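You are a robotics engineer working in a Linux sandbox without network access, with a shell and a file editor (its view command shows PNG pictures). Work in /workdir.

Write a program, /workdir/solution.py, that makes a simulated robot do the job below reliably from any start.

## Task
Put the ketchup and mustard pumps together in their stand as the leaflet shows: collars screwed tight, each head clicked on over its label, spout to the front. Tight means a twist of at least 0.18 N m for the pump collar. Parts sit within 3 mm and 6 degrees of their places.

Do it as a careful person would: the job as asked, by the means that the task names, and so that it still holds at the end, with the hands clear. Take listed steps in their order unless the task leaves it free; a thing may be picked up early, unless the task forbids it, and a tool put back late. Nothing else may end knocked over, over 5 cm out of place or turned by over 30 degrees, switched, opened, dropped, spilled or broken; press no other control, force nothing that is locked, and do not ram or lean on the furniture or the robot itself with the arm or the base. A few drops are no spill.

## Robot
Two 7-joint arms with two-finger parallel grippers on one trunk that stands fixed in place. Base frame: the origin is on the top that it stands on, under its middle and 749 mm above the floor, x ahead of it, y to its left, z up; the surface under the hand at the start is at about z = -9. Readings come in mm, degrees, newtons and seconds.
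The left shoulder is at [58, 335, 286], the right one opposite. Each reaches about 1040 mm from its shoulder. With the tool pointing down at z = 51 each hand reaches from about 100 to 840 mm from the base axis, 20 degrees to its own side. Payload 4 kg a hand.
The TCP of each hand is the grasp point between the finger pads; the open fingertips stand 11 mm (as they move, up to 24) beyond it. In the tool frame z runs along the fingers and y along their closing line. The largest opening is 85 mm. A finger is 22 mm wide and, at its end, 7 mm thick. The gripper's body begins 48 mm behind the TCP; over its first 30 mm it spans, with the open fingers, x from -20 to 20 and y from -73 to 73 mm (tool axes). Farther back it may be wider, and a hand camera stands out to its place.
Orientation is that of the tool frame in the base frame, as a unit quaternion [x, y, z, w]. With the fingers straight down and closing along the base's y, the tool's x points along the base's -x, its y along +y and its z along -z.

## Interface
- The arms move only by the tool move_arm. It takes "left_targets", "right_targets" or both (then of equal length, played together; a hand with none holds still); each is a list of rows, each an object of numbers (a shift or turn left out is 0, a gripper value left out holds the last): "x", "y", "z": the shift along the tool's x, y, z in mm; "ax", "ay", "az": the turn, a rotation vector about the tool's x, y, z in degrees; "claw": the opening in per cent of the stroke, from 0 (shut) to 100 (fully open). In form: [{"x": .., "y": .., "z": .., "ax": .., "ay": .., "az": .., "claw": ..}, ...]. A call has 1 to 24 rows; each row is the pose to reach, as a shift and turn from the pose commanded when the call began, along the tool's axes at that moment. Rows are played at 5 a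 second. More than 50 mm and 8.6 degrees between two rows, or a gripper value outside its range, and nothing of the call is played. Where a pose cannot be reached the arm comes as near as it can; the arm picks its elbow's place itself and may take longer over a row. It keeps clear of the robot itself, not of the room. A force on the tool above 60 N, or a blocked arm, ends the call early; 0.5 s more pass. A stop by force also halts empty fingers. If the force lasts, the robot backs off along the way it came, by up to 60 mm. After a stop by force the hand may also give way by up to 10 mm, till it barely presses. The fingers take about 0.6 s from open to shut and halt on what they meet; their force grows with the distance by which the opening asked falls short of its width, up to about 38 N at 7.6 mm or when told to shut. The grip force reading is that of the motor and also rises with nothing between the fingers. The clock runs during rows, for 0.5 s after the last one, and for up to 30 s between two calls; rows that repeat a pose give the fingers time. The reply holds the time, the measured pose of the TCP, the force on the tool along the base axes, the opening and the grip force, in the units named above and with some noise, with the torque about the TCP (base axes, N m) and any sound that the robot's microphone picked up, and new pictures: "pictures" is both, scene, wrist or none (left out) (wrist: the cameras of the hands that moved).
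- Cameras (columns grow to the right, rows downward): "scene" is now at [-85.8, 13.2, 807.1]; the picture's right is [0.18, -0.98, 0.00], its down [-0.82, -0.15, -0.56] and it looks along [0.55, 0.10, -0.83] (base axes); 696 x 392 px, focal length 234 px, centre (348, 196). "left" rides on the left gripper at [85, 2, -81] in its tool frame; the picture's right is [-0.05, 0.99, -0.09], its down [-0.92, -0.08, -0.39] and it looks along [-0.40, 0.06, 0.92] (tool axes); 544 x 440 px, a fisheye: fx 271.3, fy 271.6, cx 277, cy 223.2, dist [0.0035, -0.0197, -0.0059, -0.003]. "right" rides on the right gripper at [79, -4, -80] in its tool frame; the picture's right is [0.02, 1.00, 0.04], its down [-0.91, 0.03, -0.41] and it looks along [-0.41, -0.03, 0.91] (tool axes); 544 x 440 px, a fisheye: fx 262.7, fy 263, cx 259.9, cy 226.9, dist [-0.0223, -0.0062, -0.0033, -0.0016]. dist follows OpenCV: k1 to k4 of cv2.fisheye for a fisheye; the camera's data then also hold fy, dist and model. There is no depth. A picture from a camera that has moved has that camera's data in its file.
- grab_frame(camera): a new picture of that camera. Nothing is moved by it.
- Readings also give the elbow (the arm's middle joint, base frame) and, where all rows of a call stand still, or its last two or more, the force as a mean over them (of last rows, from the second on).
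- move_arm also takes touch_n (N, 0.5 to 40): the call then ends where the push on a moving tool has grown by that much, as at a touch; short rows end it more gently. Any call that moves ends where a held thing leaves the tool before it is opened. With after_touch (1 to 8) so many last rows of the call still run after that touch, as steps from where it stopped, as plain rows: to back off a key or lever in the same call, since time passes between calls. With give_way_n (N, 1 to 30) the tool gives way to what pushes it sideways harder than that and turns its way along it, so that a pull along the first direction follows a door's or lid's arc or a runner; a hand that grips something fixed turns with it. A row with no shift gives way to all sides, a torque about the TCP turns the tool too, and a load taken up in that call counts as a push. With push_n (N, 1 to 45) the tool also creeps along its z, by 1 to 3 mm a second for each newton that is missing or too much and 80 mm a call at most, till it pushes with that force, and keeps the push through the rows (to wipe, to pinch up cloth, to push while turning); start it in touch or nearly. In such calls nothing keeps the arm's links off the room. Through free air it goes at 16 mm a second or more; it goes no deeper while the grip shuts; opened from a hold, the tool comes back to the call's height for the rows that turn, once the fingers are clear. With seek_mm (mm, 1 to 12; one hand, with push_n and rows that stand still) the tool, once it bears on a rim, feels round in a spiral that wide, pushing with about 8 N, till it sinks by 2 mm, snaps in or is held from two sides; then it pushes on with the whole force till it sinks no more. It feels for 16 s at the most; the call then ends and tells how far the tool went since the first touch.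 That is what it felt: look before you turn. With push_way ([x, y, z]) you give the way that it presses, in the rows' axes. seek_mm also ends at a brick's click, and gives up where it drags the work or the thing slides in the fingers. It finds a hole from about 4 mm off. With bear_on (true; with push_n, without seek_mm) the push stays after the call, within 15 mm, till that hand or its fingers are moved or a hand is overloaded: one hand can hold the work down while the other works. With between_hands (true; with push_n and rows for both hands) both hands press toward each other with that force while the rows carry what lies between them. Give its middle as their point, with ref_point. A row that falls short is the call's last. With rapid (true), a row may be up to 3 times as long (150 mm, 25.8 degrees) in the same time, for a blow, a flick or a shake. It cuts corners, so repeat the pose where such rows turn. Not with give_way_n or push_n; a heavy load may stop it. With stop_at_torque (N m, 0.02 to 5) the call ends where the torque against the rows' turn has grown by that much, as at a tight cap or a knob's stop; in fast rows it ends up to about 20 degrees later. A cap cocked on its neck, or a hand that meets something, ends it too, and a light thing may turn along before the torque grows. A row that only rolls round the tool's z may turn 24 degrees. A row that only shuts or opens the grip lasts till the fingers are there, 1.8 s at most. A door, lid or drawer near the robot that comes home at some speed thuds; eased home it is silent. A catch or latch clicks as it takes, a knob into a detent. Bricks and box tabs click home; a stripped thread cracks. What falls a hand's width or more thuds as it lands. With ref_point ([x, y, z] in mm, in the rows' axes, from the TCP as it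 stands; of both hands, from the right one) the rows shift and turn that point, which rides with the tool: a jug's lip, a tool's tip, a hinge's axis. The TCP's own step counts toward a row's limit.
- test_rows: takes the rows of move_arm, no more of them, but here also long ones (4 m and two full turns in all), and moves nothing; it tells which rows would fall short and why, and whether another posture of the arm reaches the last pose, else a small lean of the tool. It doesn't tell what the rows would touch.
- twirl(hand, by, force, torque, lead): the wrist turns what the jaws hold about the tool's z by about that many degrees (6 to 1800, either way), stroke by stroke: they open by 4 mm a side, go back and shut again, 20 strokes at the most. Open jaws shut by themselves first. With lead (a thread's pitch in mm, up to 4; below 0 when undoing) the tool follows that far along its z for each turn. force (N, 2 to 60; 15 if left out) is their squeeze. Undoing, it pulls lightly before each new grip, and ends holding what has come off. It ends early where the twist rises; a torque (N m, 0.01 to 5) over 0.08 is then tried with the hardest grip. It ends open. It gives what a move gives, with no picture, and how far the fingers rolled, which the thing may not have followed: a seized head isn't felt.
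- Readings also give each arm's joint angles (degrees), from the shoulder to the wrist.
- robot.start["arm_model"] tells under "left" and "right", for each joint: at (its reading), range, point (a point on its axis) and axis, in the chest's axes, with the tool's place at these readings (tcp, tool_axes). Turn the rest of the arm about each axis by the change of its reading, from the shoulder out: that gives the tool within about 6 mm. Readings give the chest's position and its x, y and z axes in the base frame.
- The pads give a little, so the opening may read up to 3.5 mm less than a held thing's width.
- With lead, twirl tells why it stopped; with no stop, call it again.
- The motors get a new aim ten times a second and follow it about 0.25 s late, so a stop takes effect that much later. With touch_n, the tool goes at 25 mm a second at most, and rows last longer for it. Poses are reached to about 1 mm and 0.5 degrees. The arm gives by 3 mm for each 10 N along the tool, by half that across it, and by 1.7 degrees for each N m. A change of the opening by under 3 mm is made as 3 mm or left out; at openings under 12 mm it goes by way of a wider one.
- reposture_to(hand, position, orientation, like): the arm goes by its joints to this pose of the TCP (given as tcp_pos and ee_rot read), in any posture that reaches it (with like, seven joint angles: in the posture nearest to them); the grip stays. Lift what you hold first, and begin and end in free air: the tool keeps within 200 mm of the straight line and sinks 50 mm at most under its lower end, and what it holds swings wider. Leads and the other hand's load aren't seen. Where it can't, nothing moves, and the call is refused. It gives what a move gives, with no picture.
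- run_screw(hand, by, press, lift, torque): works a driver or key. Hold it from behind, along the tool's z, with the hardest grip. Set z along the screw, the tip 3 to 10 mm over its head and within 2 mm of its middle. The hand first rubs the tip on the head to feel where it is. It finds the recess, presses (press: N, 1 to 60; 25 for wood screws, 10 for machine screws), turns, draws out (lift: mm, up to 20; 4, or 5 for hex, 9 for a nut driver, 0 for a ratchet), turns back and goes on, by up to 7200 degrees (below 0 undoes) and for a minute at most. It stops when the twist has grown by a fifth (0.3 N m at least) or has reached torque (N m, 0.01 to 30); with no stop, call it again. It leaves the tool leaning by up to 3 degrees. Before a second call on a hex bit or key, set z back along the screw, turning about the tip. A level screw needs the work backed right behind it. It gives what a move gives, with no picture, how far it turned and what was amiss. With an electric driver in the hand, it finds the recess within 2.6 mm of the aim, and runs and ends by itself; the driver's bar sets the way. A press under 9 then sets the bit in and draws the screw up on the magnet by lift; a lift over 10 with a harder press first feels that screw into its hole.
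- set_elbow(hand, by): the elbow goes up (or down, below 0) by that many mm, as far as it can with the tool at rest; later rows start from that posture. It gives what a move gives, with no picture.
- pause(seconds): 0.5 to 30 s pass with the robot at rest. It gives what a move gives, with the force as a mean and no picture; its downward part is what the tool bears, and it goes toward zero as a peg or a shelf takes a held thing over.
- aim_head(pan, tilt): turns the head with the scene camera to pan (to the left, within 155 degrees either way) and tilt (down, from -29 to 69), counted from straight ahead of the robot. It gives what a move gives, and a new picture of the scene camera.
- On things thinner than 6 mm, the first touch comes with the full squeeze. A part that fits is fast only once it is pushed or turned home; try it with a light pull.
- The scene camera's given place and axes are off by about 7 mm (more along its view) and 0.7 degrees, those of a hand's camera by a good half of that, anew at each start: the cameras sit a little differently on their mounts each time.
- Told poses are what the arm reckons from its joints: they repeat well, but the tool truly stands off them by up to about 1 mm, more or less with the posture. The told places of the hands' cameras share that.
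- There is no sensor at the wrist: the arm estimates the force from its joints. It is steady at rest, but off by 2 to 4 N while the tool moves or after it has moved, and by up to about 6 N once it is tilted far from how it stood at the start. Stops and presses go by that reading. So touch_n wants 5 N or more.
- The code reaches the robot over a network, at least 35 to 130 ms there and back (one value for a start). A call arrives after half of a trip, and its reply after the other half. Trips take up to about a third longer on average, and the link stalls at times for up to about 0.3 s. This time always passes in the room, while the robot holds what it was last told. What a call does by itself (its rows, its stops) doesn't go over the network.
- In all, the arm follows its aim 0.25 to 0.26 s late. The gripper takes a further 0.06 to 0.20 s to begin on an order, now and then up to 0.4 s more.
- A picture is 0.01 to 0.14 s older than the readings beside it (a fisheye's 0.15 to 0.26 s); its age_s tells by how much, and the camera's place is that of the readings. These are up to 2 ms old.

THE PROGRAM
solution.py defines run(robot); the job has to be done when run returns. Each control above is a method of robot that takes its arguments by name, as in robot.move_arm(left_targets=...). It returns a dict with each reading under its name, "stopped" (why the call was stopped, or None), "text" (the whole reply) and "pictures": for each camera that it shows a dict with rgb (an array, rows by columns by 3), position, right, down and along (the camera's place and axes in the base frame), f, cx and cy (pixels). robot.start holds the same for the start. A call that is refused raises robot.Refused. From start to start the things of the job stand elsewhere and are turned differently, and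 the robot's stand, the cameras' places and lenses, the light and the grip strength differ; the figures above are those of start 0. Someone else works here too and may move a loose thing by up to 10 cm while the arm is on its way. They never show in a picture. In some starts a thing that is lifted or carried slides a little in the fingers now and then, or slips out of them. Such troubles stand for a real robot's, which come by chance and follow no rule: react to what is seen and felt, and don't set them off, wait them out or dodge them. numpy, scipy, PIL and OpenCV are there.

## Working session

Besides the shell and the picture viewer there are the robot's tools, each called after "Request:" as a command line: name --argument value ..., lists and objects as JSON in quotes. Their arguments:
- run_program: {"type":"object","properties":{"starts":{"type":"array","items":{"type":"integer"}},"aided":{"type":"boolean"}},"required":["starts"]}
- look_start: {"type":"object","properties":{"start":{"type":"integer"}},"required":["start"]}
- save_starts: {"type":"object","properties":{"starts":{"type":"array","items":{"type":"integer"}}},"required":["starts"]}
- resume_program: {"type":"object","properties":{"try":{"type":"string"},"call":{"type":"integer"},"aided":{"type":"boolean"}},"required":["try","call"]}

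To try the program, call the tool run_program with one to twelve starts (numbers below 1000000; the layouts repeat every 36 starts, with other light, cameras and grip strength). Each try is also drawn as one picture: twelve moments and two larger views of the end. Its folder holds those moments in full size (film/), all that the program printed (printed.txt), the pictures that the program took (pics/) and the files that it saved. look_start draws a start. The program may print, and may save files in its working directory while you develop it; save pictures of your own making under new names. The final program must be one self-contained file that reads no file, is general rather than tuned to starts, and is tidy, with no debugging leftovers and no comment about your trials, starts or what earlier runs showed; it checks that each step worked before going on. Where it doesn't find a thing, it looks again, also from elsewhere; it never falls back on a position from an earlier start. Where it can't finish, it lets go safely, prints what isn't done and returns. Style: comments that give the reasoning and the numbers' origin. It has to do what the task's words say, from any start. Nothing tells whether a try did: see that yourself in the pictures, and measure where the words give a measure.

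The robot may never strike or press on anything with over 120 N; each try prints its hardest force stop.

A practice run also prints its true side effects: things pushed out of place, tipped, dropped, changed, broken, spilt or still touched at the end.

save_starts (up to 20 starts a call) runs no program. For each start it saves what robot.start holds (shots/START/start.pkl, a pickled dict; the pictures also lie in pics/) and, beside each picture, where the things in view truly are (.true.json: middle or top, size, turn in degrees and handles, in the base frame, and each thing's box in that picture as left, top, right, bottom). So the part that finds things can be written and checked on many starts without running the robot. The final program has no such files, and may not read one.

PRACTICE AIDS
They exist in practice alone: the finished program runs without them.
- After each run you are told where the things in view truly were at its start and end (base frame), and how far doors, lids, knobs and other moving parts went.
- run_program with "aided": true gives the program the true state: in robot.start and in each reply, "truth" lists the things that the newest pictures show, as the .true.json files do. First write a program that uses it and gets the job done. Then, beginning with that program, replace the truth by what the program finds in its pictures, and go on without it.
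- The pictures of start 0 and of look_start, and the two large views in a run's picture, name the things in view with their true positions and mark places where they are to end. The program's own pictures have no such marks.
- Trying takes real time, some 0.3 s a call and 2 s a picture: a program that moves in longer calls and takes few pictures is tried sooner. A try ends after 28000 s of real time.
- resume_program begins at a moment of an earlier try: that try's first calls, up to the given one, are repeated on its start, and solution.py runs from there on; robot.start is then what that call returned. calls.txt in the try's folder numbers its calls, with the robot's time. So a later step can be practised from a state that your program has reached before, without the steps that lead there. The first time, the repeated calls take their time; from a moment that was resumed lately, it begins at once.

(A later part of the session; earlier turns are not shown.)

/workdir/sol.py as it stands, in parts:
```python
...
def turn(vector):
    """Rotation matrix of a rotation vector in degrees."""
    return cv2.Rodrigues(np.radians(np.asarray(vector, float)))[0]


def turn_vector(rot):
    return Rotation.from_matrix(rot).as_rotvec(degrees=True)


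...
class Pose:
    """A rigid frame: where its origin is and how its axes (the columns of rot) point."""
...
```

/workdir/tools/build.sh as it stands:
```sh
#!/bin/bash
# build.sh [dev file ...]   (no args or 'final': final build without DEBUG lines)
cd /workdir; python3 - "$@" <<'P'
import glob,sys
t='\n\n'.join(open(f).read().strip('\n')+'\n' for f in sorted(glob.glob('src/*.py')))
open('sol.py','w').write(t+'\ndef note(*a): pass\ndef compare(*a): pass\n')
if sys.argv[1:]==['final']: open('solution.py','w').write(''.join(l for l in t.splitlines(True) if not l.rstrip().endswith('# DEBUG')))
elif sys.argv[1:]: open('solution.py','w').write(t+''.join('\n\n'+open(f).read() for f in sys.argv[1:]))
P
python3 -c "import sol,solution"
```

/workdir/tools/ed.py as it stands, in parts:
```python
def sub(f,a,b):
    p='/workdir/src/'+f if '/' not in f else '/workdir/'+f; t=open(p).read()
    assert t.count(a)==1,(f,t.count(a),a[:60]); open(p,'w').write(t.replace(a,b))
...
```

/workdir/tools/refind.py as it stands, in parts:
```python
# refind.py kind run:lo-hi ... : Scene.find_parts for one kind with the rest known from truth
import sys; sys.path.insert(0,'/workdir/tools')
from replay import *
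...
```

```bash
cd /workdir && cat src/60_plan.py; cat dev/log.py dev/drop.py
```

```text
# ---------------------------------------------------------------- planning grips and ways

# The robot's own parts that stand on the table, with some room round them.
MAST = Thing(Kind("mast", [tube(124, -20, 900)]), Pose(), 1)
ARM_FOOT = Kind("arm's foot", [tube(104, -20, 345)])
RESTING_ARM = Kind("resting arm", [Prism(Outline(460, 116, 55, at=(175, 0)), 280, 900),
                                   Prism(Outline(220, 180, 80, at=(430, 0)), 300, 900)])

FIRST_LIFT = 32     # mm; out of the deepest socket
OVERLOOK = 60       # mm over a goal from which the camera sees it past the fingers and what they hold
MOST_LEAN = 60      # of the hand; beyond that, the wrist comes too near the table
LEANS = sorted(range(-56, 57, 8), key=abs)

Plan = collections.namedtuple("Plan", "cost arm part grip bay")


class Grip:
    """A way to hold a part: the tool's pose in the part's frame, the width between the pads, and the opening to come with."""

    def __init__(self, part, tips, width, gap):
        """tips: the tool's axes and the place midway between the fingertips, in the part's frame."""
        self.width, self.opening = width, width + 2 * gap
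        # At a fallen part, the fingertips have to stay off what it lies on.
        corners = (part.pose @ tips).outer([(x, side * (self.opening / 2 + 7), 0) for x in (-11, 11) for side in (-1, 1)])
        lift = max(part.skin[:, 2].min() + 1.5 - corners[:, 2].min(), 0) if part.fallen else 0
        self.tool = tips.shifted(lift * UP @ part.pose.rot) @ Pose(-finger_reach(width) * UP)


def grip_at_top(part, spot, width, yaw, lean, gap):
    # A leaning pad reaches deepest with a corner, 11 mm off its middle. Its middle line crosses the part's
    # axis a little behind the tip, so that it still bears on a good length.
    depth, angle = part.scale * STEP_OF[part.kind].depth + 6 * part.fallen, np.radians(abs(lean))
    behind = min(depth / 2, 8)
    crossing = part.scale * np.array([*spot, part.kind.height]) - (depth - behind * np.cos(angle) - 11 * np.sin(angle)) * UP
    return Grip(part, Pose(crossing, hand_down(yaw, lean)) @ Pose(behind * UP), width, gap)


def grips(part, lean):
    """The ways to hold a part for building it in, at a given lean to its axis, each with a cost for being awkward.

    A fallen part needs no others: a hand that leans by 45 degrees to take it leans as much when the part is upright.
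    """
    width = part.scale * STEP_OF[part.kind].width
    if part.kind is JAR:    # across its width, else by a wall
        holds = [((x, 0), width, yaw, abs(x) / 20) for x in (0, -22, 22) for yaw in (0, 180)]
        holds += [((0, y), 3, yaw, 4) for y in (-27, 27) for yaw in (0, 180)]
        holds += [((x, 0), 3, yaw, 5) for x in (-57.5, 57.5) for yaw in (90, 270)]
    elif part.kind in HEADS:    # the spout has to pass between the fingers, best toward the camera
        holds = [((0, 0), width, yaw + off, abs(off) / 30 + yaw / 360) for yaw in (0, 180) for off in range(-39, 40, 13)]
    else:
        holds = [((0, 0), width, yaw, 0) for yaw in range(0, 360, 15)]
    return [(cost + (gap < 7) + abs(lean) / 16, grip_at_top(part, spot, width, yaw, lean, gap))
            for spot, width, yaw, cost in holds for gap in (7, 4.5)]


def shifting_grips(part):
    """More ways to hold a part, good enough to move and turn it: a head by its spout, a fallen rod anywhere along it."""
    holds = rots = []
    if part.kind in HEADS and part.pose.tilt < 135:     # one that lies on its top can't be righted
        holds = [((x, 0, 19), 10) for x in (40, 60)]
        rots = [about_x(roll) @ hand_down(yaw, lean) for roll in range(0, 360, 12) for yaw in (0, 180) for lean in (0, -20, 20)]
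    elif part.fallen and not part.kind.symmetry:
        holds = [((0, 0, z), 2 * prism.outline.radius) for z in part.kind.height * np.linspace(0.07, 0.93, 7)
                 for prism in part.kind.prisms if prism.bottom < z < prism.top]
        rots = [hand_down(yaw, lean + more) for yaw, lean in ((0, 90), (180, -90)) for more in range(-40, 41, 20)]
    return [((gap < 7) + norm(part.outer(spot) - part.middle) / 20,
             Grip(part, Pose(part.scale * np.array(spot), rot) @ Pose(7 * UP), part.scale * width, gap))
            for spot, width in holds for rot in rots for gap in (7, 3)]


@functools.lru_cache(None)
def hand_cloud(opening):
    """The hand's surface, thinned to one point in each 5 mm cell; the outermost, which lie lowest, are kept."""
    points = np.vstack(hand_pieces(opening))
    points = points[np.argsort(-abs(points[:, :2]).sum(1) - points[:, 2])]
    return points[np.unique(np.rint(points / 5), axis=0, return_index=True)[1]]


def clearance(points, obstacles, enough):
    """The least distance between points and obstacles, as far as it is under enough."""
    low, high = points.min(0), points.max(0)
    for thing in obstacles:
        middle, extent = thing.middle, thing.extent + max(enough, 0)
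        if norm(np.clip(middle, low, high) - middle) < extent:
            near = points[((points - middle) ** 2).sum(1) < extent ** 2]
            enough = thing.distance(near).min(initial=enough)
    return enough


def squeeze_cost(room):
    """Nothing for 9 mm of room or more; under 1.5 mm, which is how well things are measured, it won't do."""
    return max(9 - room, 0) ** 2 / 7 if room > 1.5 else np.inf


class Planner:
    """Chooses grips and ways for one arm."""

    def __init__(self, scene, arm, other):
        self.scene, self.arm = scene, arm
        foot = Pose(other.shoulder, about_z(other.sign * REST_AZIMUTH)).at_height(0)
        self.robot_parts = [MAST, Thing(ARM_FOOT, foot, 1), Thing(RESTING_ARM, foot, 1)]
        self.own_foot = Thing(ARM_FOOT, Pose(arm.shoulder).at_height(0), 1)

    def room(self, pose, opening, held=None, but=(), enough=9):
        """How far the hand, what it holds (given in the tool's frame) and the arm's links stay off everything."""
        obstacles, cloud = self.scene.things(*but) + self.robot_parts, hand_cloud(round(opening))
        over_table = pose.outer(cloud[cloud[:, 2] < -15])[:, 2].min() - self.scene.floor - TRAY_FLOOR   # all but the pads
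        if held:
            cloud = np.vstack([cloud, held.skin])
        # The links are 46 mm in radius, and the elbow may stray from where it is reckoned.
        return min(over_table, clearance(pose.outer(cloud), obstacles + [self.own_foot], enough),
                   clearance(self.arm.links(pose), obstacles, enough + 56) - 56)

    def strain(self, pose):
        """A cost for working at a pose: a wrist rolled far, or a wrist or elbow so straight that small moves spin it."""
        if not self.arm.reaches([pose, pose.shifted(20 * UP)]):
            return np.inf
        twist, bend, roll = abs(self.arm.posture(pose)[4:])
        stretch = norm(self.arm.wrist(pose))
        return roll / 150 + (max(roll, twist, 125) - 125) / 8 + max(20 - bend, 0) / 5 + max(stretch - 715, 0) / 7

    def way(self, start, end, opening, held=None, margin=25):
        """Up, across and down: three paths, the middle one above any loose part and clear of all by the margin."""
        hang = 25 if not held else max(25, end.pos[2] - end.outer(held.skin)[:, 2].min())
        heights = np.arange(max(start.pos[2], end.pos[2], self.scene.floor + 145 + hang), 480, 30)
        for straighten, z in itertools.product((False, True), heights):
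            corners = [start.at_height(z), end.at_height(z)]
            if straighten:  # a hand that leans far may not get round with its wrist
                corners[1:1] = [Pose(corner.pos, hand_down(corner.yaw)) for corner in corners]
            across = [pose for a, b in zip(corners, corners[1:]) for pose in self.arm.arc(a, b)]
            down = self.arm.arc(corners[-1], end)
            if self.arm.reaches(across + down) and all(self.room(pose, opening, held, enough=margin + 1) > margin
                                                       for pose in across):
                return self.arm.arc(start, corners[0]), across, down
        return None

    @staticmethod
    def let_go_height(part, tool, grip):
        """How far above its seat the fingers have to let go of a part. tool: their pose in the part's frame."""
        step = STEP_OF[part.kind]
        lowest = tool.outer(hand_cloud(round(grip.width)))[:, 2].min()
        return max(part.scale * (step.ledge - step.home) + 2 - lowest, 0)

    def settings(self, part, grip, bay):
        """The ways to set a gripped part in, the best first: cost, its turn in the seat, and the tool's pose over it."""
        step, found = STEP_OF[part.kind], []
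        entry, let_go = part.scale * (step.entry - step.home), self.let_go_height(part, grip.tool, grip)
        for yaw in range(0, 360, part.kind.symmetry or 30):
            tool = self.scene.seat(part.kind, bay) @ Pose(rot=about_z(yaw)) @ grip.tool
            cost = max(self.strain(tool.shifted(rise * UP)) for rise in (let_go, entry))
            if cost < np.inf:
                cost += squeeze_cost(self.room(tool.shifted((let_go + 7) * UP), grip.opening))
                found.append((cost, yaw, tool.shifted((entry + OVERLOOK) * UP)))
        return sorted((setting for setting in found if setting[0] < np.inf), key=lambda setting: setting[0])

    def pickups(self, part, choices, failed, limit, but=()):
        """Those of some grips, with their costs, that can be taken where the part is. failed: tool poses to shun."""
        for cost, grip in choices:
            tool = part.pose @ grip.tool
            slope = np.degrees(np.arcsin(abs(tool.rot[2, 1]) - 1e-9))    # of the closing line
            if tool.lean < MOST_LEAN:
                cost += tool.lean / 16 + slope / 3 + self.strain(tool) + 6 * sum(
                    arm is self.arm and norm(tool.pos - pose.pos) < 25 and tool.angle_to(pose) < 25 for arm, pose in failed)
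                if cost < limit() and part.distance(tool.outer(hand_cloud(round(grip.opening)))).min() > 1:
                    cost += squeeze_cost(self.room(tool, grip.opening, but=(part, *but)))
                    if cost < limit():
                        yield cost, grip

    def best_plan(self, part, bay, failed, limit):
        """The cheapest plan to bring a part to a bay, if one costs less than limit."""
        best = None
        for lean in LEANS:
            choices = grips(part, lean) if abs(lean) / 8 < limit and not (part.fallen and part.kind in HEADS) else []
            choices.sort(key=lambda choice: choice[0] + self.strain(part.pose @ choice[1].tool))
            for cost, grip in self.pickups(part, choices, failed, lambda: limit):
                held, raised = part.at(grip.tool.inverse()), (part.pose @ grip.tool).shifted(FIRST_LIFT * UP)
                for more, _, over in self.settings(part, grip, bay)[:3]:
                    if cost + more < limit and self.way(raised, over, grip.width, held):
                        limit = cost + more
                        best = Plan(limit, self.arm, part, grip, bay)
        return best

    def best_shift(self, part, failed, limit):
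        """The cheapest way just to pick a part up, as a plan without a bay. Best is a grip that can stand it upright."""
        best, choices = None, shifting_grips(part) or [choice for lean in LEANS for choice in grips(part, lean)]
        choices = [(cost + 12 * (part.kind in HEADS and grip.tool.lean > MOST_LEAN - 5), grip) for cost, grip in choices]
        for limit, grip in self.pickups(part, choices, failed, lambda: limit):
            best = Plan(limit, self.arm, part, grip, None)
        return best

    def put_downs(self, held, grip):
        """Where a held part can be put down: as it would lie there and the tool's pose; the nearer upright, the sooner."""
        places = self.scene.free_places()
        for rest in RESTS[held.kind]:
            found = []
            for place, yaw in itertools.product(places, range(0, 360, 30)):
                part = self.scene.resting(held.kind, rest, Pose(place, about_z(yaw)))
                part.pose = part.pose.shifted((place - part.skin.mean(0)) * (1, 1, 0))
                tool = part.pose @ held.pose.inverse()
                if tool.lean < MOST_LEAN and (cost := self.strain(tool)) < np.inf:
                    room = self.room(tool, grip.opening, held, enough=20)
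                    found.append((cost + squeeze_cost(room) + (20 - room) / 10, part, tool))
            yield from (entry[1:] for entry in sorted(found, key=lambda entry: entry[0])[:30] if entry[0] < np.inf)
import pickle,time,traceback
np.set_printoptions(suppress=True,precision=1,linewidth=250)
_F=None; _S=dict(truth=[],n=0,calls=[],job=None,pic=0)
def note(*a):
    if _F: print('   ',' '.join(' '.join(map(str,a)).replace('array','').replace('np.float64','').split()),file=_F,flush=True)
def compare(label,th):
    c=th.outer([37.5*(th.kind in HEADS),0,th.kind.height/2]); key=th.kind.name.split()
    T=[t for t in _S['truth'] or [] if t['name'].endswith(key[-1]) and key[0] in t['name'] and 'centre' in t]; s=''
    if T:
        t=min(T,key=lambda t:norm(c-t['centre'])); s='err %s yaw %.1f tilt %.1f/%s'%(c-t['centre'],wrap(th.pose.yaw-t['yaw']+90,180)*(th.kind.symmetry>0),th.pose.tilt,t['tilt'])
    note(th.kind.name,label,s); _S.setdefault('fits',[]).append((_S['pic'],th.kind.name,label,th.pose.pos,th.pose.rot,th.scale))
class _Spy:
    def __init__(s,r): s._r=r; s.start=r.start; s.Refused=r.Refused
    def __getattr__(s,name):
        def f(**k):
            r=getattr(s._r,name)(**k); _S['n']+=1
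            if name=='test_rows':
                if 'short' in r['text']: note(r['text'])
                return r
            side=k.get('hand') or ('left' if 'left_targets' in k else 'right')
            if r.get('pictures'): _S['truth']=r.get('truth'); _S['pic']=_S['n']
            _S['calls'].append((_S['n'],name,k,{a:({c:{x:y for x,y in p.items() if x!='rgb'} for c,p in b.items()} if a=='pictures' else b) for a,b in r.items()}))
            ex={a:b for a,b in r.items() if b is not None and "joints allow" not in a and not a.startswith(('left_','right_','chest','head pan','text','truth','pictures')) and a!='t'}
            print(_S['n'],r['t'],side[0],name[:4],len(k.get(side+'_targets',[])),{a:b for a,b in k.items() if 'targets' not in a and a not in('hand','position','like','orientation','push_way')} or '',r[side+'_tcp_pos'],'w',r[side+'_width'],'F',r[side+'_ft_force'],str({a:str(b).replace("stopped in ","").replace("the force on the tool","F")[:70] for a,b in ex.items()}) if ex else '',file=_F,flush=True)
            return r
        return f
_run=run; _init=Job.__init__
def _keep(self,robot): _init(self,robot); _S['job']=self
Job.__init__=_keep
def run(robot):
    global _F
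    _F=open('log.txt','w')
    try: _run(_Spy(robot))
    except Exception as e: traceback.print_exc(file=_F); print('EXC',repr(e)[:200])
    finally:
        j=_S.pop('job'); _S['arms']={a.side:(a.camera_error.pos,a.camera_error.rot,a.white) for a in j.arms}; _F.flush()
        pickle.dump(_S,open('log.pkl','wb'))
# harness: lets parts fall after the first lift, as a slip would
_take=Job.take; _D={}
def _dropping(self,part,grip):
    _take(self,part,grip); arm=self.arm
    if 'rng' not in _D:
        _D['rng']=rng=np.random.default_rng(int(self.robot.start['pictures']['scene']['rgb'].sum()))
        _D['todo']={k for k,p in dict(jar=.25,lid=.25,barrel=.6,spring=.6,plunger=.6,collar=.25,head=.5).items() if rng.random()<p}; note('DROPLIST',_D['todo'])
    k=part.kind.name.split()[-1]; rng=_D['rng']
    if k in _D['todo']:
        _D['todo'].remove(k); rod=k in('barrel','spring','plunger'); d=about_z(rng.uniform(0,360))
        goal=arm.eased(Pose(arm.tool.pos+d@[rng.uniform(3,25),0,rng.uniform(0,15)],turn(about_z(rng.uniform(0,360))@[rng.uniform(3,12),0,0])@arm.tool.rot))
        arm.follow([goal]); note('DROP',k)
        arm.set_opening(grip.opening); arm.plumb(arm.tool.shifted(30*UP))
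        raise Trouble('harness drop')
Job.take=_dropping
```

```bash
cd /workdir && cat src/70_job.py
```

```text
# ---------------------------------------------------------------- the job

# Where each hand looks from: azimuth (outward) and distance of the wrist from the shoulder, roll, lean. Every
# spot in reach is in several views, and the mixed rolls and leans lay open how the camera sits on the hand.
SURVEY = [(28, 470, 70, 8), (38, 540, 15, 0), (20, 600, 0, -5), (-2, 610, -10, -15), (-20, 610, 25, -12),
          (-38, 610, 0, -10), (-42, 470, -70, 8), (-52, 340, -90, 0), (-42, 290, -15, 0), (-12, 300, 0, 0),
          (5, 440, -85, 0), (-12, 560, 0, 15), (-18, 420, 85, 0)]

# Where to try next, along and across the hand, when a part meets a rim. The camera judges "along" less well.
PROBES = [(0, 0), (0, 0), (-1.6, 0), (1.6, 0), (0, 1.6), (0, -1.6), (-3.2, 0), (3.2, 0), (-4.8, 0), (4.8, 0)]

TWIST = 0.3             # N m; 0.18 is asked for, and the arm only estimates its torque
THREAD_PITCH = 2        # mm
THREAD_LENGTH = 6       # mm; a collar is tight after about three turns
SETBACKS_IN_A_ROW = 8   # then the step is given up


class Job:
    def __init__(self, robot):
        self.robot, self.scene = robot, Scene()
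        left, right = self.arms = Arm(robot, "left"), Arm(robot, "right")
        self.planners = {left: Planner(self.scene, left, right), right: Planner(self.scene, right, left)}
        self.arm = left         # the arm at work; the other one rests
        self.plan = None        # what it is about
        self.held = None        # the part in its hand as last measured, in the tool's frame
        self.settled = None     # its pose there when it was gripped, or after its last slide
        self.failed = []        # grips that went wrong, as (arm, tool pose)
        self.screwed = collections.Counter()    # how far each collar has been turned
        self.clicked = {}       # whether each head has been heard to snap on
        self.fast = []          # collars that are tight and heads that are pressed home

    @property
    def planner(self):
        return self.planners[self.arm]

    @property
    def in_hand(self):
        return [self.held.at(self.arm.tool @ self.held.pose)] if self.held else []

    # Getting about

    def work_with(self, arm):
        if arm is not self.arm:
            self.arm.rest()
            self.arm = arm
        elif arm.twisted:
            arm.rise()

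    def travel(self, goals, opening=None):
        """Takes the hand to the first of some poses to which there is a way, and tells which that was.

        An empty hand gets its opening on the way. A way that was just wide enough when it was planned may be
        a little narrower once things are measured from near.
        """
        for margin, goal in itertools.product((25, 10), goals):
            if legs := self.planner.way(self.arm.tool, goal, opening or self.arm.opening, self.held, margin):
                break
        else:
            raise Trouble(f"there is no clear way for the {self.arm.side} arm")
        for number, leg in enumerate(legs):
            if number == 1 or norm(leg[-1].pos - leg[0].pos) > 3:
                self.arm.follow(leg, 32 if self.held else 42, opening if number == 1 else None)
        return goal

    # Looking

    def survey(self, shift):
        views = []
        for arm in self.arms:
            self.work_with(arm)
            arm.rise()
            for azimuth, radius, roll, lean in SURVEY:
                wrist = arm.polar(arm.sign * (azimuth + shift), radius, 0, hand_down(arm.sign * roll, lean))
                arm.follow(arm.arc(arm.tool, (wrist @ Pose(arm.hand * UP)).at_height(SAFE_HEIGHT)), opening=STROKE)
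                views.append(arm.look())
        return views

    def get_to_know_the_table(self):
        """Finds out how the cameras sit and where all things are. What one survey misses, more are made for."""
        scene, views = self.scene, []
        for arm in self.arms:
            arm.rest()
        for shift in (0, 8, -4):
            views += self.survey(shift)
            matches = matched_rays(views)
            errors = calibrate(views, *matches)
            for arm in self.arms:
                own = [view for view in views if view.side == arm.side]
                arm.camera_error, arm.white = errors[arm.side], white_of(own)
                for view in own:
                    arm.corrected(view)
            if scene.stand or scene.find_stand(views):
                scene.find_leaflet(crossings(views, *matches))
                scene.find_parts(views)
                if not any(map(scene.missing, PARTS)):
                    break
        if not scene.stand:
            raise Trouble("the stand with its labels is nowhere to be seen")
        scene.find_trays(views)

    def look_round(self, spot):
        """Four views round a spot, to find out where the things near it are now."""
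        arm = min(self.arms, key=lambda arm: norm((spot - arm.shoulder)[:2]) - 150 * (arm is self.arm))
        self.work_with(arm)
        arm.rise()
        out, views = (spot - arm.shoulder)[:2], []
        radius, azimuth = np.clip(norm(out), 400, 620), arm.sign * np.clip(arm.sign * heading(out), -42, 35)
        for farther, aside in ((-100, -90), (-100, 90), (50, 110), (50, -110)):
            pose = arm.polar(azimuth + np.degrees(aside / radius), radius + farther, SAFE_HEIGHT, hand_down(0))
            arm.follow(arm.arc(arm.tool, pose), opening=STROKE)
            views.append(arm.look())
        self.scene.take_stock(views)

    def measure(self, things, views, shift, angle):
        if not self.scene.track(things, views, shift, angle, self.in_hand):
            raise Trouble(f"the {things[0].kind.name} is not where it should be")

    def check_neighbours(self, part, views):
        """Someone may have moved what stood round the part, maybe into the hand's way."""
        for other in self.scene.loose:
            if other is not part and norm(other.middle - part.middle) < 190:
                note("neighbour", other.kind.name, round(s, 2)) if (s := self.scene.support(other, views)) < .6 else None  # DEBUG
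                if self.scene.support(other, views) < GONE:
                    raise Trouble(f"a {other.kind.name} beside the {part.kind.name} has moved")

    def check_hold(self, view):
        """Sees how the part lies in the fingers. It may have slid down, or even swung between the pads;
        each is believed only if it fits clearly better than the simpler account."""
        part = self.held.at(view.tool @ self.settled)
        if abs(self.arm.opening - self.plan.grip.width) > 4.5:
            raise Trouble(f"the {part.kind.name} has slipped")
        pads, turns = Pose(view.tool.outer(15 * UP), about_z(heading(view.tool.rot[:, 1]) - 90)), part.kind.symmetry > 0
        fits = [fit(part, [view], [], (along, 1, down), (0.3, swing, spin * turns), frame=pads)
                for along, down, swing, spin in ((0.6, 0.6, 0.6, 0.7), (0.6, 5, 0.6, 0.7), (3, 5, 6, 3))]
        account = np.argmax([support - doubt * CLEARLY_BETTER for (_, support), doubt in zip(fits, (0, 1, 2.5))])
        compare(f"held {account} {np.array([f[1] for f in fits]).round(2).tolist()} foot moved {view.tool.inner(fits[account][0].pose.pos) - self.settled.pos}", fits[account][0])  # DEBUG
        self.held = part.at(view.tool.inverse() @ fits[account][0].pose)
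        if account:
            self.settled = self.held.pose

    def measure_seat(self, kind, bay, views):
        """Where a part belongs, going by what it sits on. Measured with the camera that also measures the
        part, so that the errors of that camera and its arm drop out."""
        scene, pump = self.scene, self.scene.pumps[bay]
        self.measure([scene.stand, *scene.built], views, (1.2, 1.2, 0), 0.7)
        seat = scene.seat(kind, bay)
        if kind is JAR:
            return seat
        # A pump has a millimetre or two of play in its bay, and each of its parts a little more.
        base = next(part for part in pump if part.kind is STEP_OF[kind].base)
        scene.track(pump, views, (0.6, 0.6, 0), 0.8, self.in_hand, free=False)
        scene.track([base], views, (0.5, 0.5, 0), 0, self.in_hand, free=False)
        rot = about_z(wrap(base.pose.yaw - seat.yaw, 180) * (kind is LID)) @ seat.rot
        return Pose(base.outer(base.kind.height * UP), rot).at_height(seat.pos[2])

    # Handling one part

    def take(self, part, grip):
        """Comes down on a part, measuring it twice on the way, grips it and lifts it a little."""
        arm, views = self.arm, []

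        def over(rise):
            return (part.pose @ grip.tool).shifted(rise * UP)

        self.failed.append((arm, over(0)))
        depth = part.skin[:, 2].max() - over(0).outer(hand_cloud(round(grip.width)))[:, 2].min()
        self.travel([over(max(depth + 100, self.scene.floor + 175 - over(0).pos[2]))], grip.opening)
        for rise in (depth + 16, depth + 6):
            views.append(arm.look())
            self.measure([part], views[-1:], (2, 2, 0), 2)
            self.measure([part], views, (1, 1, 0.5), 1.2)
            self.check_neighbours(part, views[-1:])
            arm.plumb(over(rise))
        # A thin thing that lies flat needs the fingertips closer to the table than the camera can judge.
        thin = part.fallen and depth > np.ptp(part.skin[:, 2]) - 4
        if arm.feel(over(-3 * thin), 1.5 if thin else 4) and arm.feel(over(-3 * thin), 1.5):
            if arm.tool.pos[2] > over(2.5 + 2 * thin).pos[2]:
                raise Trouble(f"the fingers met something on their way to the {part.kind.name}")
            arm.plumb(arm.tool.shifted(UP))
        if thin:
            part.pose = part.pose.shifted((arm.tool.pos - over(0).pos) * UP)
        # The fingers centre the part between them; along and across the pads it stays where it stood.
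        stray = arm.tool.inner(over(0).pos) * (1, 0, 1)
        arm.set_opening(0)
        if not max(grip.width - 4.5, 0.5) < arm.opening < grip.width + 4.5:
            arm.set_opening(grip.opening)
            raise Trouble(f"the fingers missed the {part.kind.name}")
        self.failed.pop()
        self.scene.loose.remove(part)
        self.settled = grip.tool.inverse().shifted(stray)
        self.held = part.at(self.settled)
        arm.plumb(arm.tool.shifted(FIRST_LIFT * UP), 12)    # gently out of a socket or off a peg

    def set_in(self, part, bay):
        """Lowers the held part into its seat, and tries beside it if it meets a rim. Gives the seat."""
        arm, kind, step = self.arm, part.kind, STEP_OF[part.kind]
        yaws = {over: yaw for _, yaw, over in self.planner.settings(part, self.plan.grip, bay)}
        turned = Pose(rot=about_z(yaws[self.travel(yaws)]))

        def aim(probe):
            view = arm.look()
            self.check_hold(view)
            return (self.measure_seat(kind, bay, [view]) @ turned).shifted(about_z(arm.tool.yaw) @ (*probe, 0))

        def over(rise):
            return seat.shifted(rise * UP) @ self.held.pose.inverse()

        seat, entry = aim((0, 0)), part.scale * (step.entry - step.home)
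        arm.plumb(over(entry + 12))
        for probe in PROBES:
            seat = aim(probe)
            let_go = self.planner.let_go_height(part, self.held.pose.inverse(), self.plan.grip)
            arm.plumb(over(entry + 5))
            # Short rows where it may meet something: a stop comes a good row late, at 3 N for each mm.
            for rise, row in ((entry - 5, 1.5), (step.slack + 3, 5), (-5, 1.5)):
                rise = max(rise, let_go) if let_go else rise
                # The force reading wanders by some newtons, so a touch counts when it comes twice.
                bears = over(rise + 1).pos[2] < arm.tool.pos[2] and arm.feel(over(rise), row) and arm.feel(over(rise), 1.5)
                if bears:
                    break
            # A head is a tight fit and may stick early; lifted then, it would take the whole pump along.
            short = (arm.press([16]) if kind in HEADS else arm.tool.pos[2]) - over(let_go).pos[2]
            note("set in", kind.name, probe, "short %.1f let_go %.1f" % (short, let_go), bears)  # DEBUG
            if kind is PLUNGER and not bears and not arm.feel(over(-15), 1.5):
                self.scene.pumps[bay].pop()
                raise Trouble("the plunger finds no spring in the barrel")
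            if short < step.slack:
                return seat
            arm.plumb(arm.tool.at_height(over(entry + 12).pos[2]))
        raise Trouble(f"the {kind.name} stops {short:.0f} mm over its seat")

    def put_aside(self):
        """Puts the held part down, if that can be done where it lies well for building in. Tells where."""
        _, _, as_taken, grip, _ = self.plan
        options = [*self.planner.put_downs(self.held, grip), (as_taken, as_taken.pose @ grip.tool)]
        handy = itertools.islice((option for option in options if self.plans([option[0]])), 3)
        overs = {tool.shifted(130 * UP): (part, tool) for part, tool in [*handy, *options]}
        for _ in range(3):
            part, tool = overs[self.travel(overs)]
            note("PUT ASIDE", part.kind.name, part.middle, "tilt", round(part.pose.tilt), "lean", round(180 - tool.tilt))  # DEBUG
            if not (self.arm.feel(tool.shifted(12 * UP), 5) and self.arm.feel(tool.shifted(12 * UP), 1.5)):
                self.arm.feel(tool.shifted(-8 * UP), 1.5)
                break
            overs = {over: option for over, option in overs.items() if norm(option[1].pos - tool.pos) > 80}
        self.arm.set_opening(grip.opening)
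        return part.middle

    def let_go(self, grip):
        """Opens the hand and lifts it off. Gives two views of what it held."""
        arm, views = self.arm, []
        arm.set_opening(grip.opening)
        self.held, start = None, arm.tool
        for rise in (50, 110):
            arm.plumb(start.shifted(rise * UP))
            views.append(arm.look())
        return views

    def build_in(self, plan):
        _, arm, part, grip, bay = self.plan = plan
        note("PLAN", part.kind.name, arm.side, bay and bay.name, "cost %.1f lean %.0f/%.0f width %.0f open %.0f" % (plan.cost, 180 - (part.pose @ grip.tool).tilt, 180 - grip.tool.tilt, grip.width, grip.opening))  # DEBUG
        self.work_with(arm)
        self.take(part, grip)
        if not bay:
            raise Trouble(f"the {part.kind.name} lay so that it has to be put down and gripped anew")
        arm.heard = ""
        part.pose = seat = self.set_in(part, bay)
        if part.kind in HEADS and "snap" not in arm.heard:
            arm.press([22, 27, 32, 37, 42])     # as hard as the pads hold: short of its catch, the spout may tip it off
        views = self.let_go(grip)
        if part.kind is not SPRING:     # which drops out of sight; the plunger will feel it
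            self.measure([part], views, (1.2, 1.2, 2), 2)
            note("SEATED", part.kind.name, part.pose.pos - seat.pos, "angle %.1f" % part.pose.angle_to(seat))  # DEBUG
        if part.kind in HEADS:
            self.clicked[part.kind] = "snap" in arm.heard
        elif part.pose.pos[2] < seat.pos[2] + SEATED:
            part.pose = part.pose.at_height(seat.pos[2])
        else:
            self.scene.loose.append(part)
            raise Trouble(f"the {part.kind.name} hangs over its seat")
        self.scene.pumps[bay].append(part)

    # Making fast

    def come_over(self, part, grip, yaws):
        """Brings the hand that reaches it best over a part in the stand. Gives the pose for the grip.

        yaws: how the grip may be turned round the part.
        """
        def cost(choice):
            arm, tool = choice
            room = self.planners[arm].room(tool.shifted(7 * UP), grip.opening, but=[part])
            return self.planners[arm].strain(tool) + squeeze_cost(room) - (arm is self.arm)

        tools = [Pose(part.pose.pos, about_z(part.pose.yaw + yaw)) @ grip.tool for yaw in yaws]
        arm, tool = min(itertools.product(self.arms, tools), key=cost)
        self.work_with(arm)
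        self.travel([tool.shifted(70 * UP)], grip.opening)
        before = part.pose
        self.measure([part], [arm.look()], (1, 1, 0), 1)
        return Pose(tool.pos + part.pose.pos - before.pos, about_z(part.pose.yaw - before.yaw) @ tool.rot)

    def screw_tight(self, collar):
        grip = grip_at_top(collar, (0, 0), collar.scale * STEP_OF[COLLAR].width, 0, 0, 5)
        tool = self.come_over(collar, grip, range(0, 360, 15))
        self.arm.plumb(tool.shifted(22 * UP))
        self.arm.feel(tool, 4)
        stopped, full_turns = None, 360 * THREAD_LENGTH / THREAD_PITCH
        for _ in range(3):
            if not stopped:
                reply = self.arm.twirl(by=720, force=20, torque=TWIST, lead=THREAD_PITCH)
                self.screwed[collar] += reply["fingers rolled"]
                stopped = reply["stopped"]
        note("rolled", self.screwed[collar], stopped)  # DEBUG
        tight = "torque asked" in (stopped or "")
        if tight and self.screwed[collar] < full_turns / 2:     # cocked on the thread: back off, to begin anew
            self.arm.twirl(by=-max(self.screwed.pop(collar), 90), force=40, lead=-THREAD_PITCH)
            tight, stopped = False, "it binds too early"
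        views = self.let_go(grip)
        if not tight:
            raise Trouble(f"the collar isn't tight: {stopped or 'it keeps turning'}")
        collar.pose = collar.pose.shifted(-THREAD_LENGTH * collar.scale * UP)
        self.fast.append(collar)
        # The last chance to see the plunger's tip well: a held head will hide it.
        pump = next(pump for pump in self.scene.pumps.values() if collar in pump)
        self.measure(pump, views, (1, 1, 0), 1)
        for part in pump[-2:]:
            self.scene.track([part], views, (0.7, 0.7, 0), 0, [], free=False)

    def press_home(self, head):
        """Presses on a head's top with the flat fingertips. That levels it, and unlike the pads they can't slide."""
        grip = Grip(head, Pose(head.scale * head.kind.height * UP, hand_down(0)), 12, 0)
        tool = self.come_over(head, grip, (0, 30, -30, 180, 150, -150))
        arm, home = self.arm, self.scene.seat(head.kind, head.kind).pos[2]
        arm.heard = ""
        arm.plumb(tool.shifted(15 * UP))
        arm.feel(tool.shifted(-10 * UP), 1.5)
        short = arm.press([20, 28] if self.clicked.get(head.kind) else [20, 28, 36, 45, 45]) - grip.tool.pos[2] - home
        self.clicked[head.kind] = self.clicked.get(head.kind) or "snap" in arm.heard
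        note("press_home", "%.1f" % short, self.clicked[head.kind], arm.heard)  # DEBUG
        views = self.let_go(grip)
        # The catch takes with a jump of 5 mm, so a head that is low enough is on even if it went unheard.
        if short > (SEATED if self.clicked[head.kind] else 2):
            raise Trouble(f"the {head.kind.name} stays {short:.0f} mm short of clicking on")
        head.pose = Pose(head.pose.pos, about_z(head.pose.yaw)).at_height(home)
        self.fast.append(head)
        self.measure([head], views, (1.2, 1.2, 0.5), 1.5)

    def turn_to_front(self, head):
        """A head turns freely with its plunger."""
        grip = grip_at_top(head, (0, 0), head.scale * STEP_OF[head.kind].width, 0, 0, 7)
        tool = self.come_over(head, grip, (0, 180))
        self.arm.plumb(tool.shifted(25 * UP))
        self.arm.feel(tool, 4)
        self.arm.set_opening(0)
        self.arm.follow([Pose(tool.pos, about_z(self.scene.stand.pose.yaw - head.pose.yaw) @ tool.rot)])
        head.pose = Pose(head.pose.pos, self.scene.stand.pose.rot)
        self.measure([head], self.let_go(grip), (1, 1, 0), 2)

    # The whole

    def plans(self, parts):
        """The best plan for each of some parts and each bay that needs it next."""
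        plans = []
        for part, (bay, kind) in itertools.product(parts, self.scene.next_kinds().items()):
            best = None
            for arm in sorted(self.arms, key=lambda arm: norm(arm.shoulder - part.middle)) if part.kind is kind else []:
                best = self.planners[arm].best_plan(part, bay, self.failed, best.cost - 0.3 if best else 40) or best
            plans += [best] if best else []
        return plans

    def choose(self):
        """The next move. With two bays open, the parts are shared out so that both moves are easy."""
        scene, kinds = self.scene, self.scene.next_kinds().values()
        on_stand = [part for part in scene.loose if STAND.prisms[0].outline.distance(scene.stand.inner(part.middle)) < 0]
        parts = on_stand or [part for part in scene.loose if part.kind in kinds]
        plans = self.plans(parts) or [plan for part in parts for planner in self.planners.values()
                                      if (plan := planner.best_shift(part, self.failed, 60))]

        def cost_in_all(plan):
            rest = [other.cost for other in plans if other.part is not plan.part and other.bay is not plan.bay]
            return 1.1 * plan.cost + min(rest, default=50) + 0.4 * (plan.arm is not self.arm)

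        if not plans:
            raise Trouble(f"no {' or '.join({kind.name for kind in kinds})} is in sight and in reach")
        return min(plans, key=cost_in_all)

    def to_do(self):
        """What is left, in the leaflet's order: for each thing its wording and how it is done."""
        scene = self.scene
        if not scene.stand:
            return [("finding the stand, and all after it", self.get_to_know_the_table)]
        left = []
        for number, step in enumerate(STEPS):
            for bay, pump in sorted(scene.pumps.items(), key=lambda item: -len(item[1])):
                name = f"{bay.name.split()[0]} pump's {step.kinds[0].name.split()[-1]}"
                part = pump[number] if number < len(pump) else None
                if not part:
                    left.append((f"building in the {name}", lambda: self.build_in(self.choose())))
                elif part.kind is COLLAR and part not in self.fast:
                    left.append((f"screwing down the {name}", functools.partial(self.screw_tight, part)))
                elif part.kind in HEADS and part not in self.fast:
                    left.append((f"clicking on the {name}", functools.partial(self.press_home, part)))
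                elif part.kind in HEADS and abs(wrap(part.pose.yaw - scene.stand.pose.yaw)) > 3.5:   # of the 6 allowed
                    left.append((f"turning the {name} to the front", functools.partial(self.turn_to_front, part)))
        return left

    def free_the_hand(self):
        """Gives the places where the part that was held may be now."""
        spots = [part.middle for part in self.in_hand]
        if self.held:
            self.arm.set_opening(0)
            if self.arm.opening > 0.5:
                spots.append(self.put_aside())
            elif self.held.kind is SPRING:  # lost right over a barrel, it is in there, or the plunger will tell
                for bay in self.scene.next_kinds():
                    if norm((spots[0] - (seat := self.scene.seat(SPRING, bay)).pos)[:2]) < 6:
                        self.scene.pumps[bay].append(self.held.at(seat))
            self.held = None
        return spots

    def recover(self, setbacks):
        """After a setback: finds out where things are now, near the hand at first, then all over the table."""
        for spot in self.free_the_hand()[::-1] or [self.arm.tool.pos]:
            self.look_round(spot)
        if any(map(self.scene.missing, PARTS)) or setbacks % 3 == 0:
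            self.scene.take_stock(self.survey(3 * (setbacks % 4)))

    def do(self):
        setbacks = 0
        while self.to_do() and setbacks < SETBACKS_IN_A_ROW:
            try:
                if setbacks and self.scene.stand:
                    self.recover(setbacks)
                self.to_do()[0][1]()
                setbacks = 0
            except (Trouble, self.robot.Refused) as trouble:
                print(f"Setback: {trouble}.")
                note("SETBACK", trouble)  # DEBUG
                setbacks += 1
        try:
            self.free_the_hand()
            self.arm.rest()
        except (Trouble, self.robot.Refused) as trouble:
            print(f"The {self.arm.side} hand can't be put to rest: {trouble}.")
        left = [wording for wording, _ in self.to_do()]
        print(f"Not done: {'; '.join(left)}." if left else "Both pumps are put together.")


def run(robot):
    Job(robot).do()
```

```bash
cd /workdir && (timeout 570 python3 tools/findtest.py $(ls runs/011_*/survey.pkl | xargs -n1 dirname) 2>&1 | head -20)
```

```text
runs/011_start72 missing [] worst 2.3 ketchup head trays [0.6 0.2] sockets 6 leaflet 1 places 8 40+8s
runs/011_start75 missing [] worst 2.5 spring trays [0.5 0.9] sockets 6 leaflet 1 places 8 39+8s
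runs/011_start77 missing [] worst 3.0 collar trays [1.  1.2] sockets 7 leaflet 1 places 8 40+9s
runs/011_start79 missing [] worst 2.6 mustard head trays [0.6 0.7] sockets 5 leaflet 1 places 8 38+8s
runs/011_start80 missing [] worst 2.1 ketchup head trays [1.3 0.9] sockets 6 leaflet 1 places 8 40+8s
runs/011_start82 missing [] worst 2.4 spring trays [1.5 0.6] sockets 5 leaflet 1 places 8 42+9s
runs/011_start83 missing [] worst 2.3 ketchup head trays [1.7 1.3] sockets 6 leaflet 1 places 8 41+8s
runs/011_start87 missing [] worst 2.7 mustard head trays [1.1 1.3] sockets 6 leaflet 1 places 8 42+8s
runs/011_start88 missing [] worst 2.2 mustard head trays [0.1 0.6] sockets 6 leaflet 1 places 8 36+6s
```

```bash
cd /workdir && tools/build.sh final && awk '{ if (length($0)>120) c++ } END {print c}' solution.py && for f in src/*.py; do grep -v '# DEBUG$' -n $f | awk -v f=$f '{ s=$0; sub(/^[0-9]+:/,"",s); if (length(s)>120) print f":"length(s)":"$0 }'; done | cut -c1-220 | head -90; python3 -m pyflakes solution.py 2>&1 | head; python3 -m pycodestyle --version 2>&1 | head -1
```

```text
38
src/00_head.py:124:89:        return Pose(self.pos + share * (other.pos - self.pos), self.rot @ turn(share * turn_vector(self.rot.T @ other.rot)))
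src/25_things.py:124:140:        found = [np.stack(np.broadcast_arrays(*edge)) for shape in self.kind.drawn for edge in shape.edges(self.inner(eye))]
src/30_fit.py:124:30:        slopes = np.c_[pull, np.radians(np.cross(lever, pull)), (pull * (lever - frame.inner(thing.pose.pos))).sum(1) / 100]
src/35_find.py:127:5:    rows, columns = (cv2.Sobel(picture, -1, *order, scale=1 / 8).reshape(*picture.shape[:2], -1) for order in ((0, 1), (1, 0)))
src/35_find.py:130:24:        near = [np.flatnonzero(abs(line - middle) < 440) for line, middle in zip((grid[:, 0, 0], grid[0, :, 1]), view.camera.pos)]
src/35_find.py:125:38:    """What merged_level should show round a thing that stands at the origin: its tone within, not without, and its edges."""
src/35_find.py:130:64:        tone, *edges = np.mean([[cv2.filter2D(field, -1, kernel) for field, kernel in zip(level, section_kernels(thing, z, step))]
src/40_scene.py:123:48:        """The six nearest views in which most of the thing is in the picture and hidden by nothing but what it sits in."""
src/40_scene.py:121:56:        return list(itertools.islice(filter(is_clear, sorted(near, key=lambda v: norm(v.camera.pos - thing.middle))), 6))
src/40_scene.py:122:72:            if support > CREDIBLE and all(other.distance(thing.skin).min() > -2 and norm(other.middle - thing.middle) > 15
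src/40_scene.py:122:127:        # It is up to 420 wide, 195 deep and 270 tall, with 25 blank at each side; what wasn't seen may lie at either end.
src/40_scene.py:123:129:        steps = [Prism(Outline(200 - z / slope, width, at=(-95 - z / slope / 2, 0)), z, z + 30) for z in range(0, 270, 30)]
src/40_scene.py:123:144:                           for guess in self.search(self.resting(kind, rest, place), views, 10 if kind.radius < 15 else 5)]
src/40_scene.py:122:149:        """Rims and sockets are in the fingers' way. A socket with a part in it is hard to spot, so each part is tried."""
src/40_scene.py:125:154:            filled = [sample.at(sample.pose.shifted(part.pose.pos * (1, 1, 0))) for part in self.loose if part.kind is guest]
src/40_scene.py:130:161:        grid = lifted(np.array([xy for xy in itertools.product(*lines) if cv2.pointPolygonTest(hull, xy, True) > 30]), self.floor)
src/40_scene.py:126:219:            things[:] = [thing for thing in things if self.support(thing, views) > (CLEARLY_THERE if thing.fallen else least)]
src/50_arm.py:123:77:        """A path that swings round the shoulder, so that it neither folds the arm up nor winds the wrist past its stop."""
src/50_arm.py:123:104:        run = np.cumsum([0] + [max(norm(b.pos - a.pos) / step, a.angle_to(b) / 7.8, 1e-6) for a, b in zip(path, path[1:])])
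src/50_arm.py:122:109:            marks = np.interp((call + np.cumsum(speed) / speed.sum()) * run[-1] / calls, run, np.arange(len(path))) - 1e-9
src/50_arm.py:121:132:        """From touch, presses straight down, harder each time, till something snaps or slides. Gives the height reached.
src/50_arm.py:132:140:            self.play([start.shifted(aside).at_height(self.tool.pos[2])] * 8, push_n=force, push_way=(-UP @ self.tool.rot).tolist())
src/50_arm.py:128:175:                self._read(self.robot.reposture_to(hand=self.side, like=self.posture(goal).tolist(), position=goal.pos.tolist(),
src/60_plan.py:126:18:    """A way to hold a part: the tool's pose in the part's frame, the width between the pads, and the opening to come with."""
src/60_plan.py:122:24:        corners = (part.pose @ tips).outer([(x, side * (self.opening / 2 + 7), 0) for x in (-11, 11) for side in (-1, 1)])
src/60_plan.py:124:34:    crossing = part.scale * np.array([*spot, part.kind.height]) - (depth - behind * np.cos(angle) - 11 * np.sin(angle)) * UP
src/60_plan.py:121:49:        holds = [((0, 0), width, yaw + off, abs(off) / 30 + yaw / 360) for yaw in (0, 180) for off in range(-39, 40, 13)]
src/60_plan.py:121:57:    """More ways to hold a part, good enough to move and turn it: a head by its spout, a fallen rod anywhere along it."""
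src/60_plan.py:128:61:        rots = [about_x(roll) @ hand_down(yaw, lean) for roll in range(0, 360, 12) for yaw in (0, 180) for lean in (0, -20, 20)]
src/60_plan.py:122:107:        over_table = pose.outer(cloud[cloud[:, 2] < -15])[:, 2].min() - self.scene.floor - TRAY_FLOOR   # all but the pads
src/60_plan.py:121:115:        """A cost for working at a pose: a wrist rolled far, or a wrist or elbow so straight that small moves spin it."""
src/60_plan.py:121:145:        """The ways to set a gripped part in, the best first: cost, its turn in the seat, and the tool's pose over it."""
src/60_plan.py:124:163:                    arm is self.arm and norm(tool.pos - pose.pos) < 25 and tool.angle_to(pose) < 25 for arm, pose in failed)
src/60_plan.py:121:184:        """The cheapest way just to pick a part up, as a plan without a bay. Best is a grip that can stand it upright."""
src/60_plan.py:121:186:        choices = [(cost + 12 * (part.kind in HEADS and grip.tool.lean > MOST_LEAN - 5), grip) for cost, grip in choices]
src/60_plan.py:123:192:        """Where a held part can be put down: as it would lie there and the tool's pose; the nearer upright, the sooner."""
src/70_job.py:123:218:                bears = over(rise + 1).pos[2] < arm.tool.pos[2] and arm.feel(over(rise), row) and arm.feel(over(rise), 1.5)
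src/70_job.py:121:374:        on_stand = [part for part in scene.loose if STAND.prisms[0].outline.distance(scene.stand.inner(part.middle)) < 0]
python3.13: No module named pyflakes
python3.13: No module named pycodestyle
```

```bash
cd /workdir && cp -r src /tmp/src_before_tidy && cat tools/ed.py && cd tools && cat > /tmp/tidy1.py <<'E'
import sys; sys.path.insert(0,'/workdir/tools')
from ed import *
sub('00_head','''        return Pose(self.pos + share * (other.pos - self.pos), self.rot @ turn(share * turn_vector(self.rot.T @ other.rot)))
''','''        swing = turn_vector(self.rot.T @ other.rot)
        return Pose(self.pos + share * (other.pos - self.pos), self.rot @ turn(share * swing))
''')
E
sed -n 1,20p ed.py >/dev/null
```

```text
def sub(f,a,b):
    p='/workdir/src/'+f if '/' not in f else '/workdir/'+f; t=open(p).read()
    assert t.count(a)==1,(f,t.count(a),a[:60]); open(p,'w').write(t.replace(a,b))
def between(f,a,b,new):
    p='/workdir/src/'+f; t=open(p).read(); assert t.count(a)==1,(f,t.count(a),a); i=t.index(a); j=t.index(b,i+1) if b else len(t)
    open(p,'w').write(t[:i]+new+t[j:])
```

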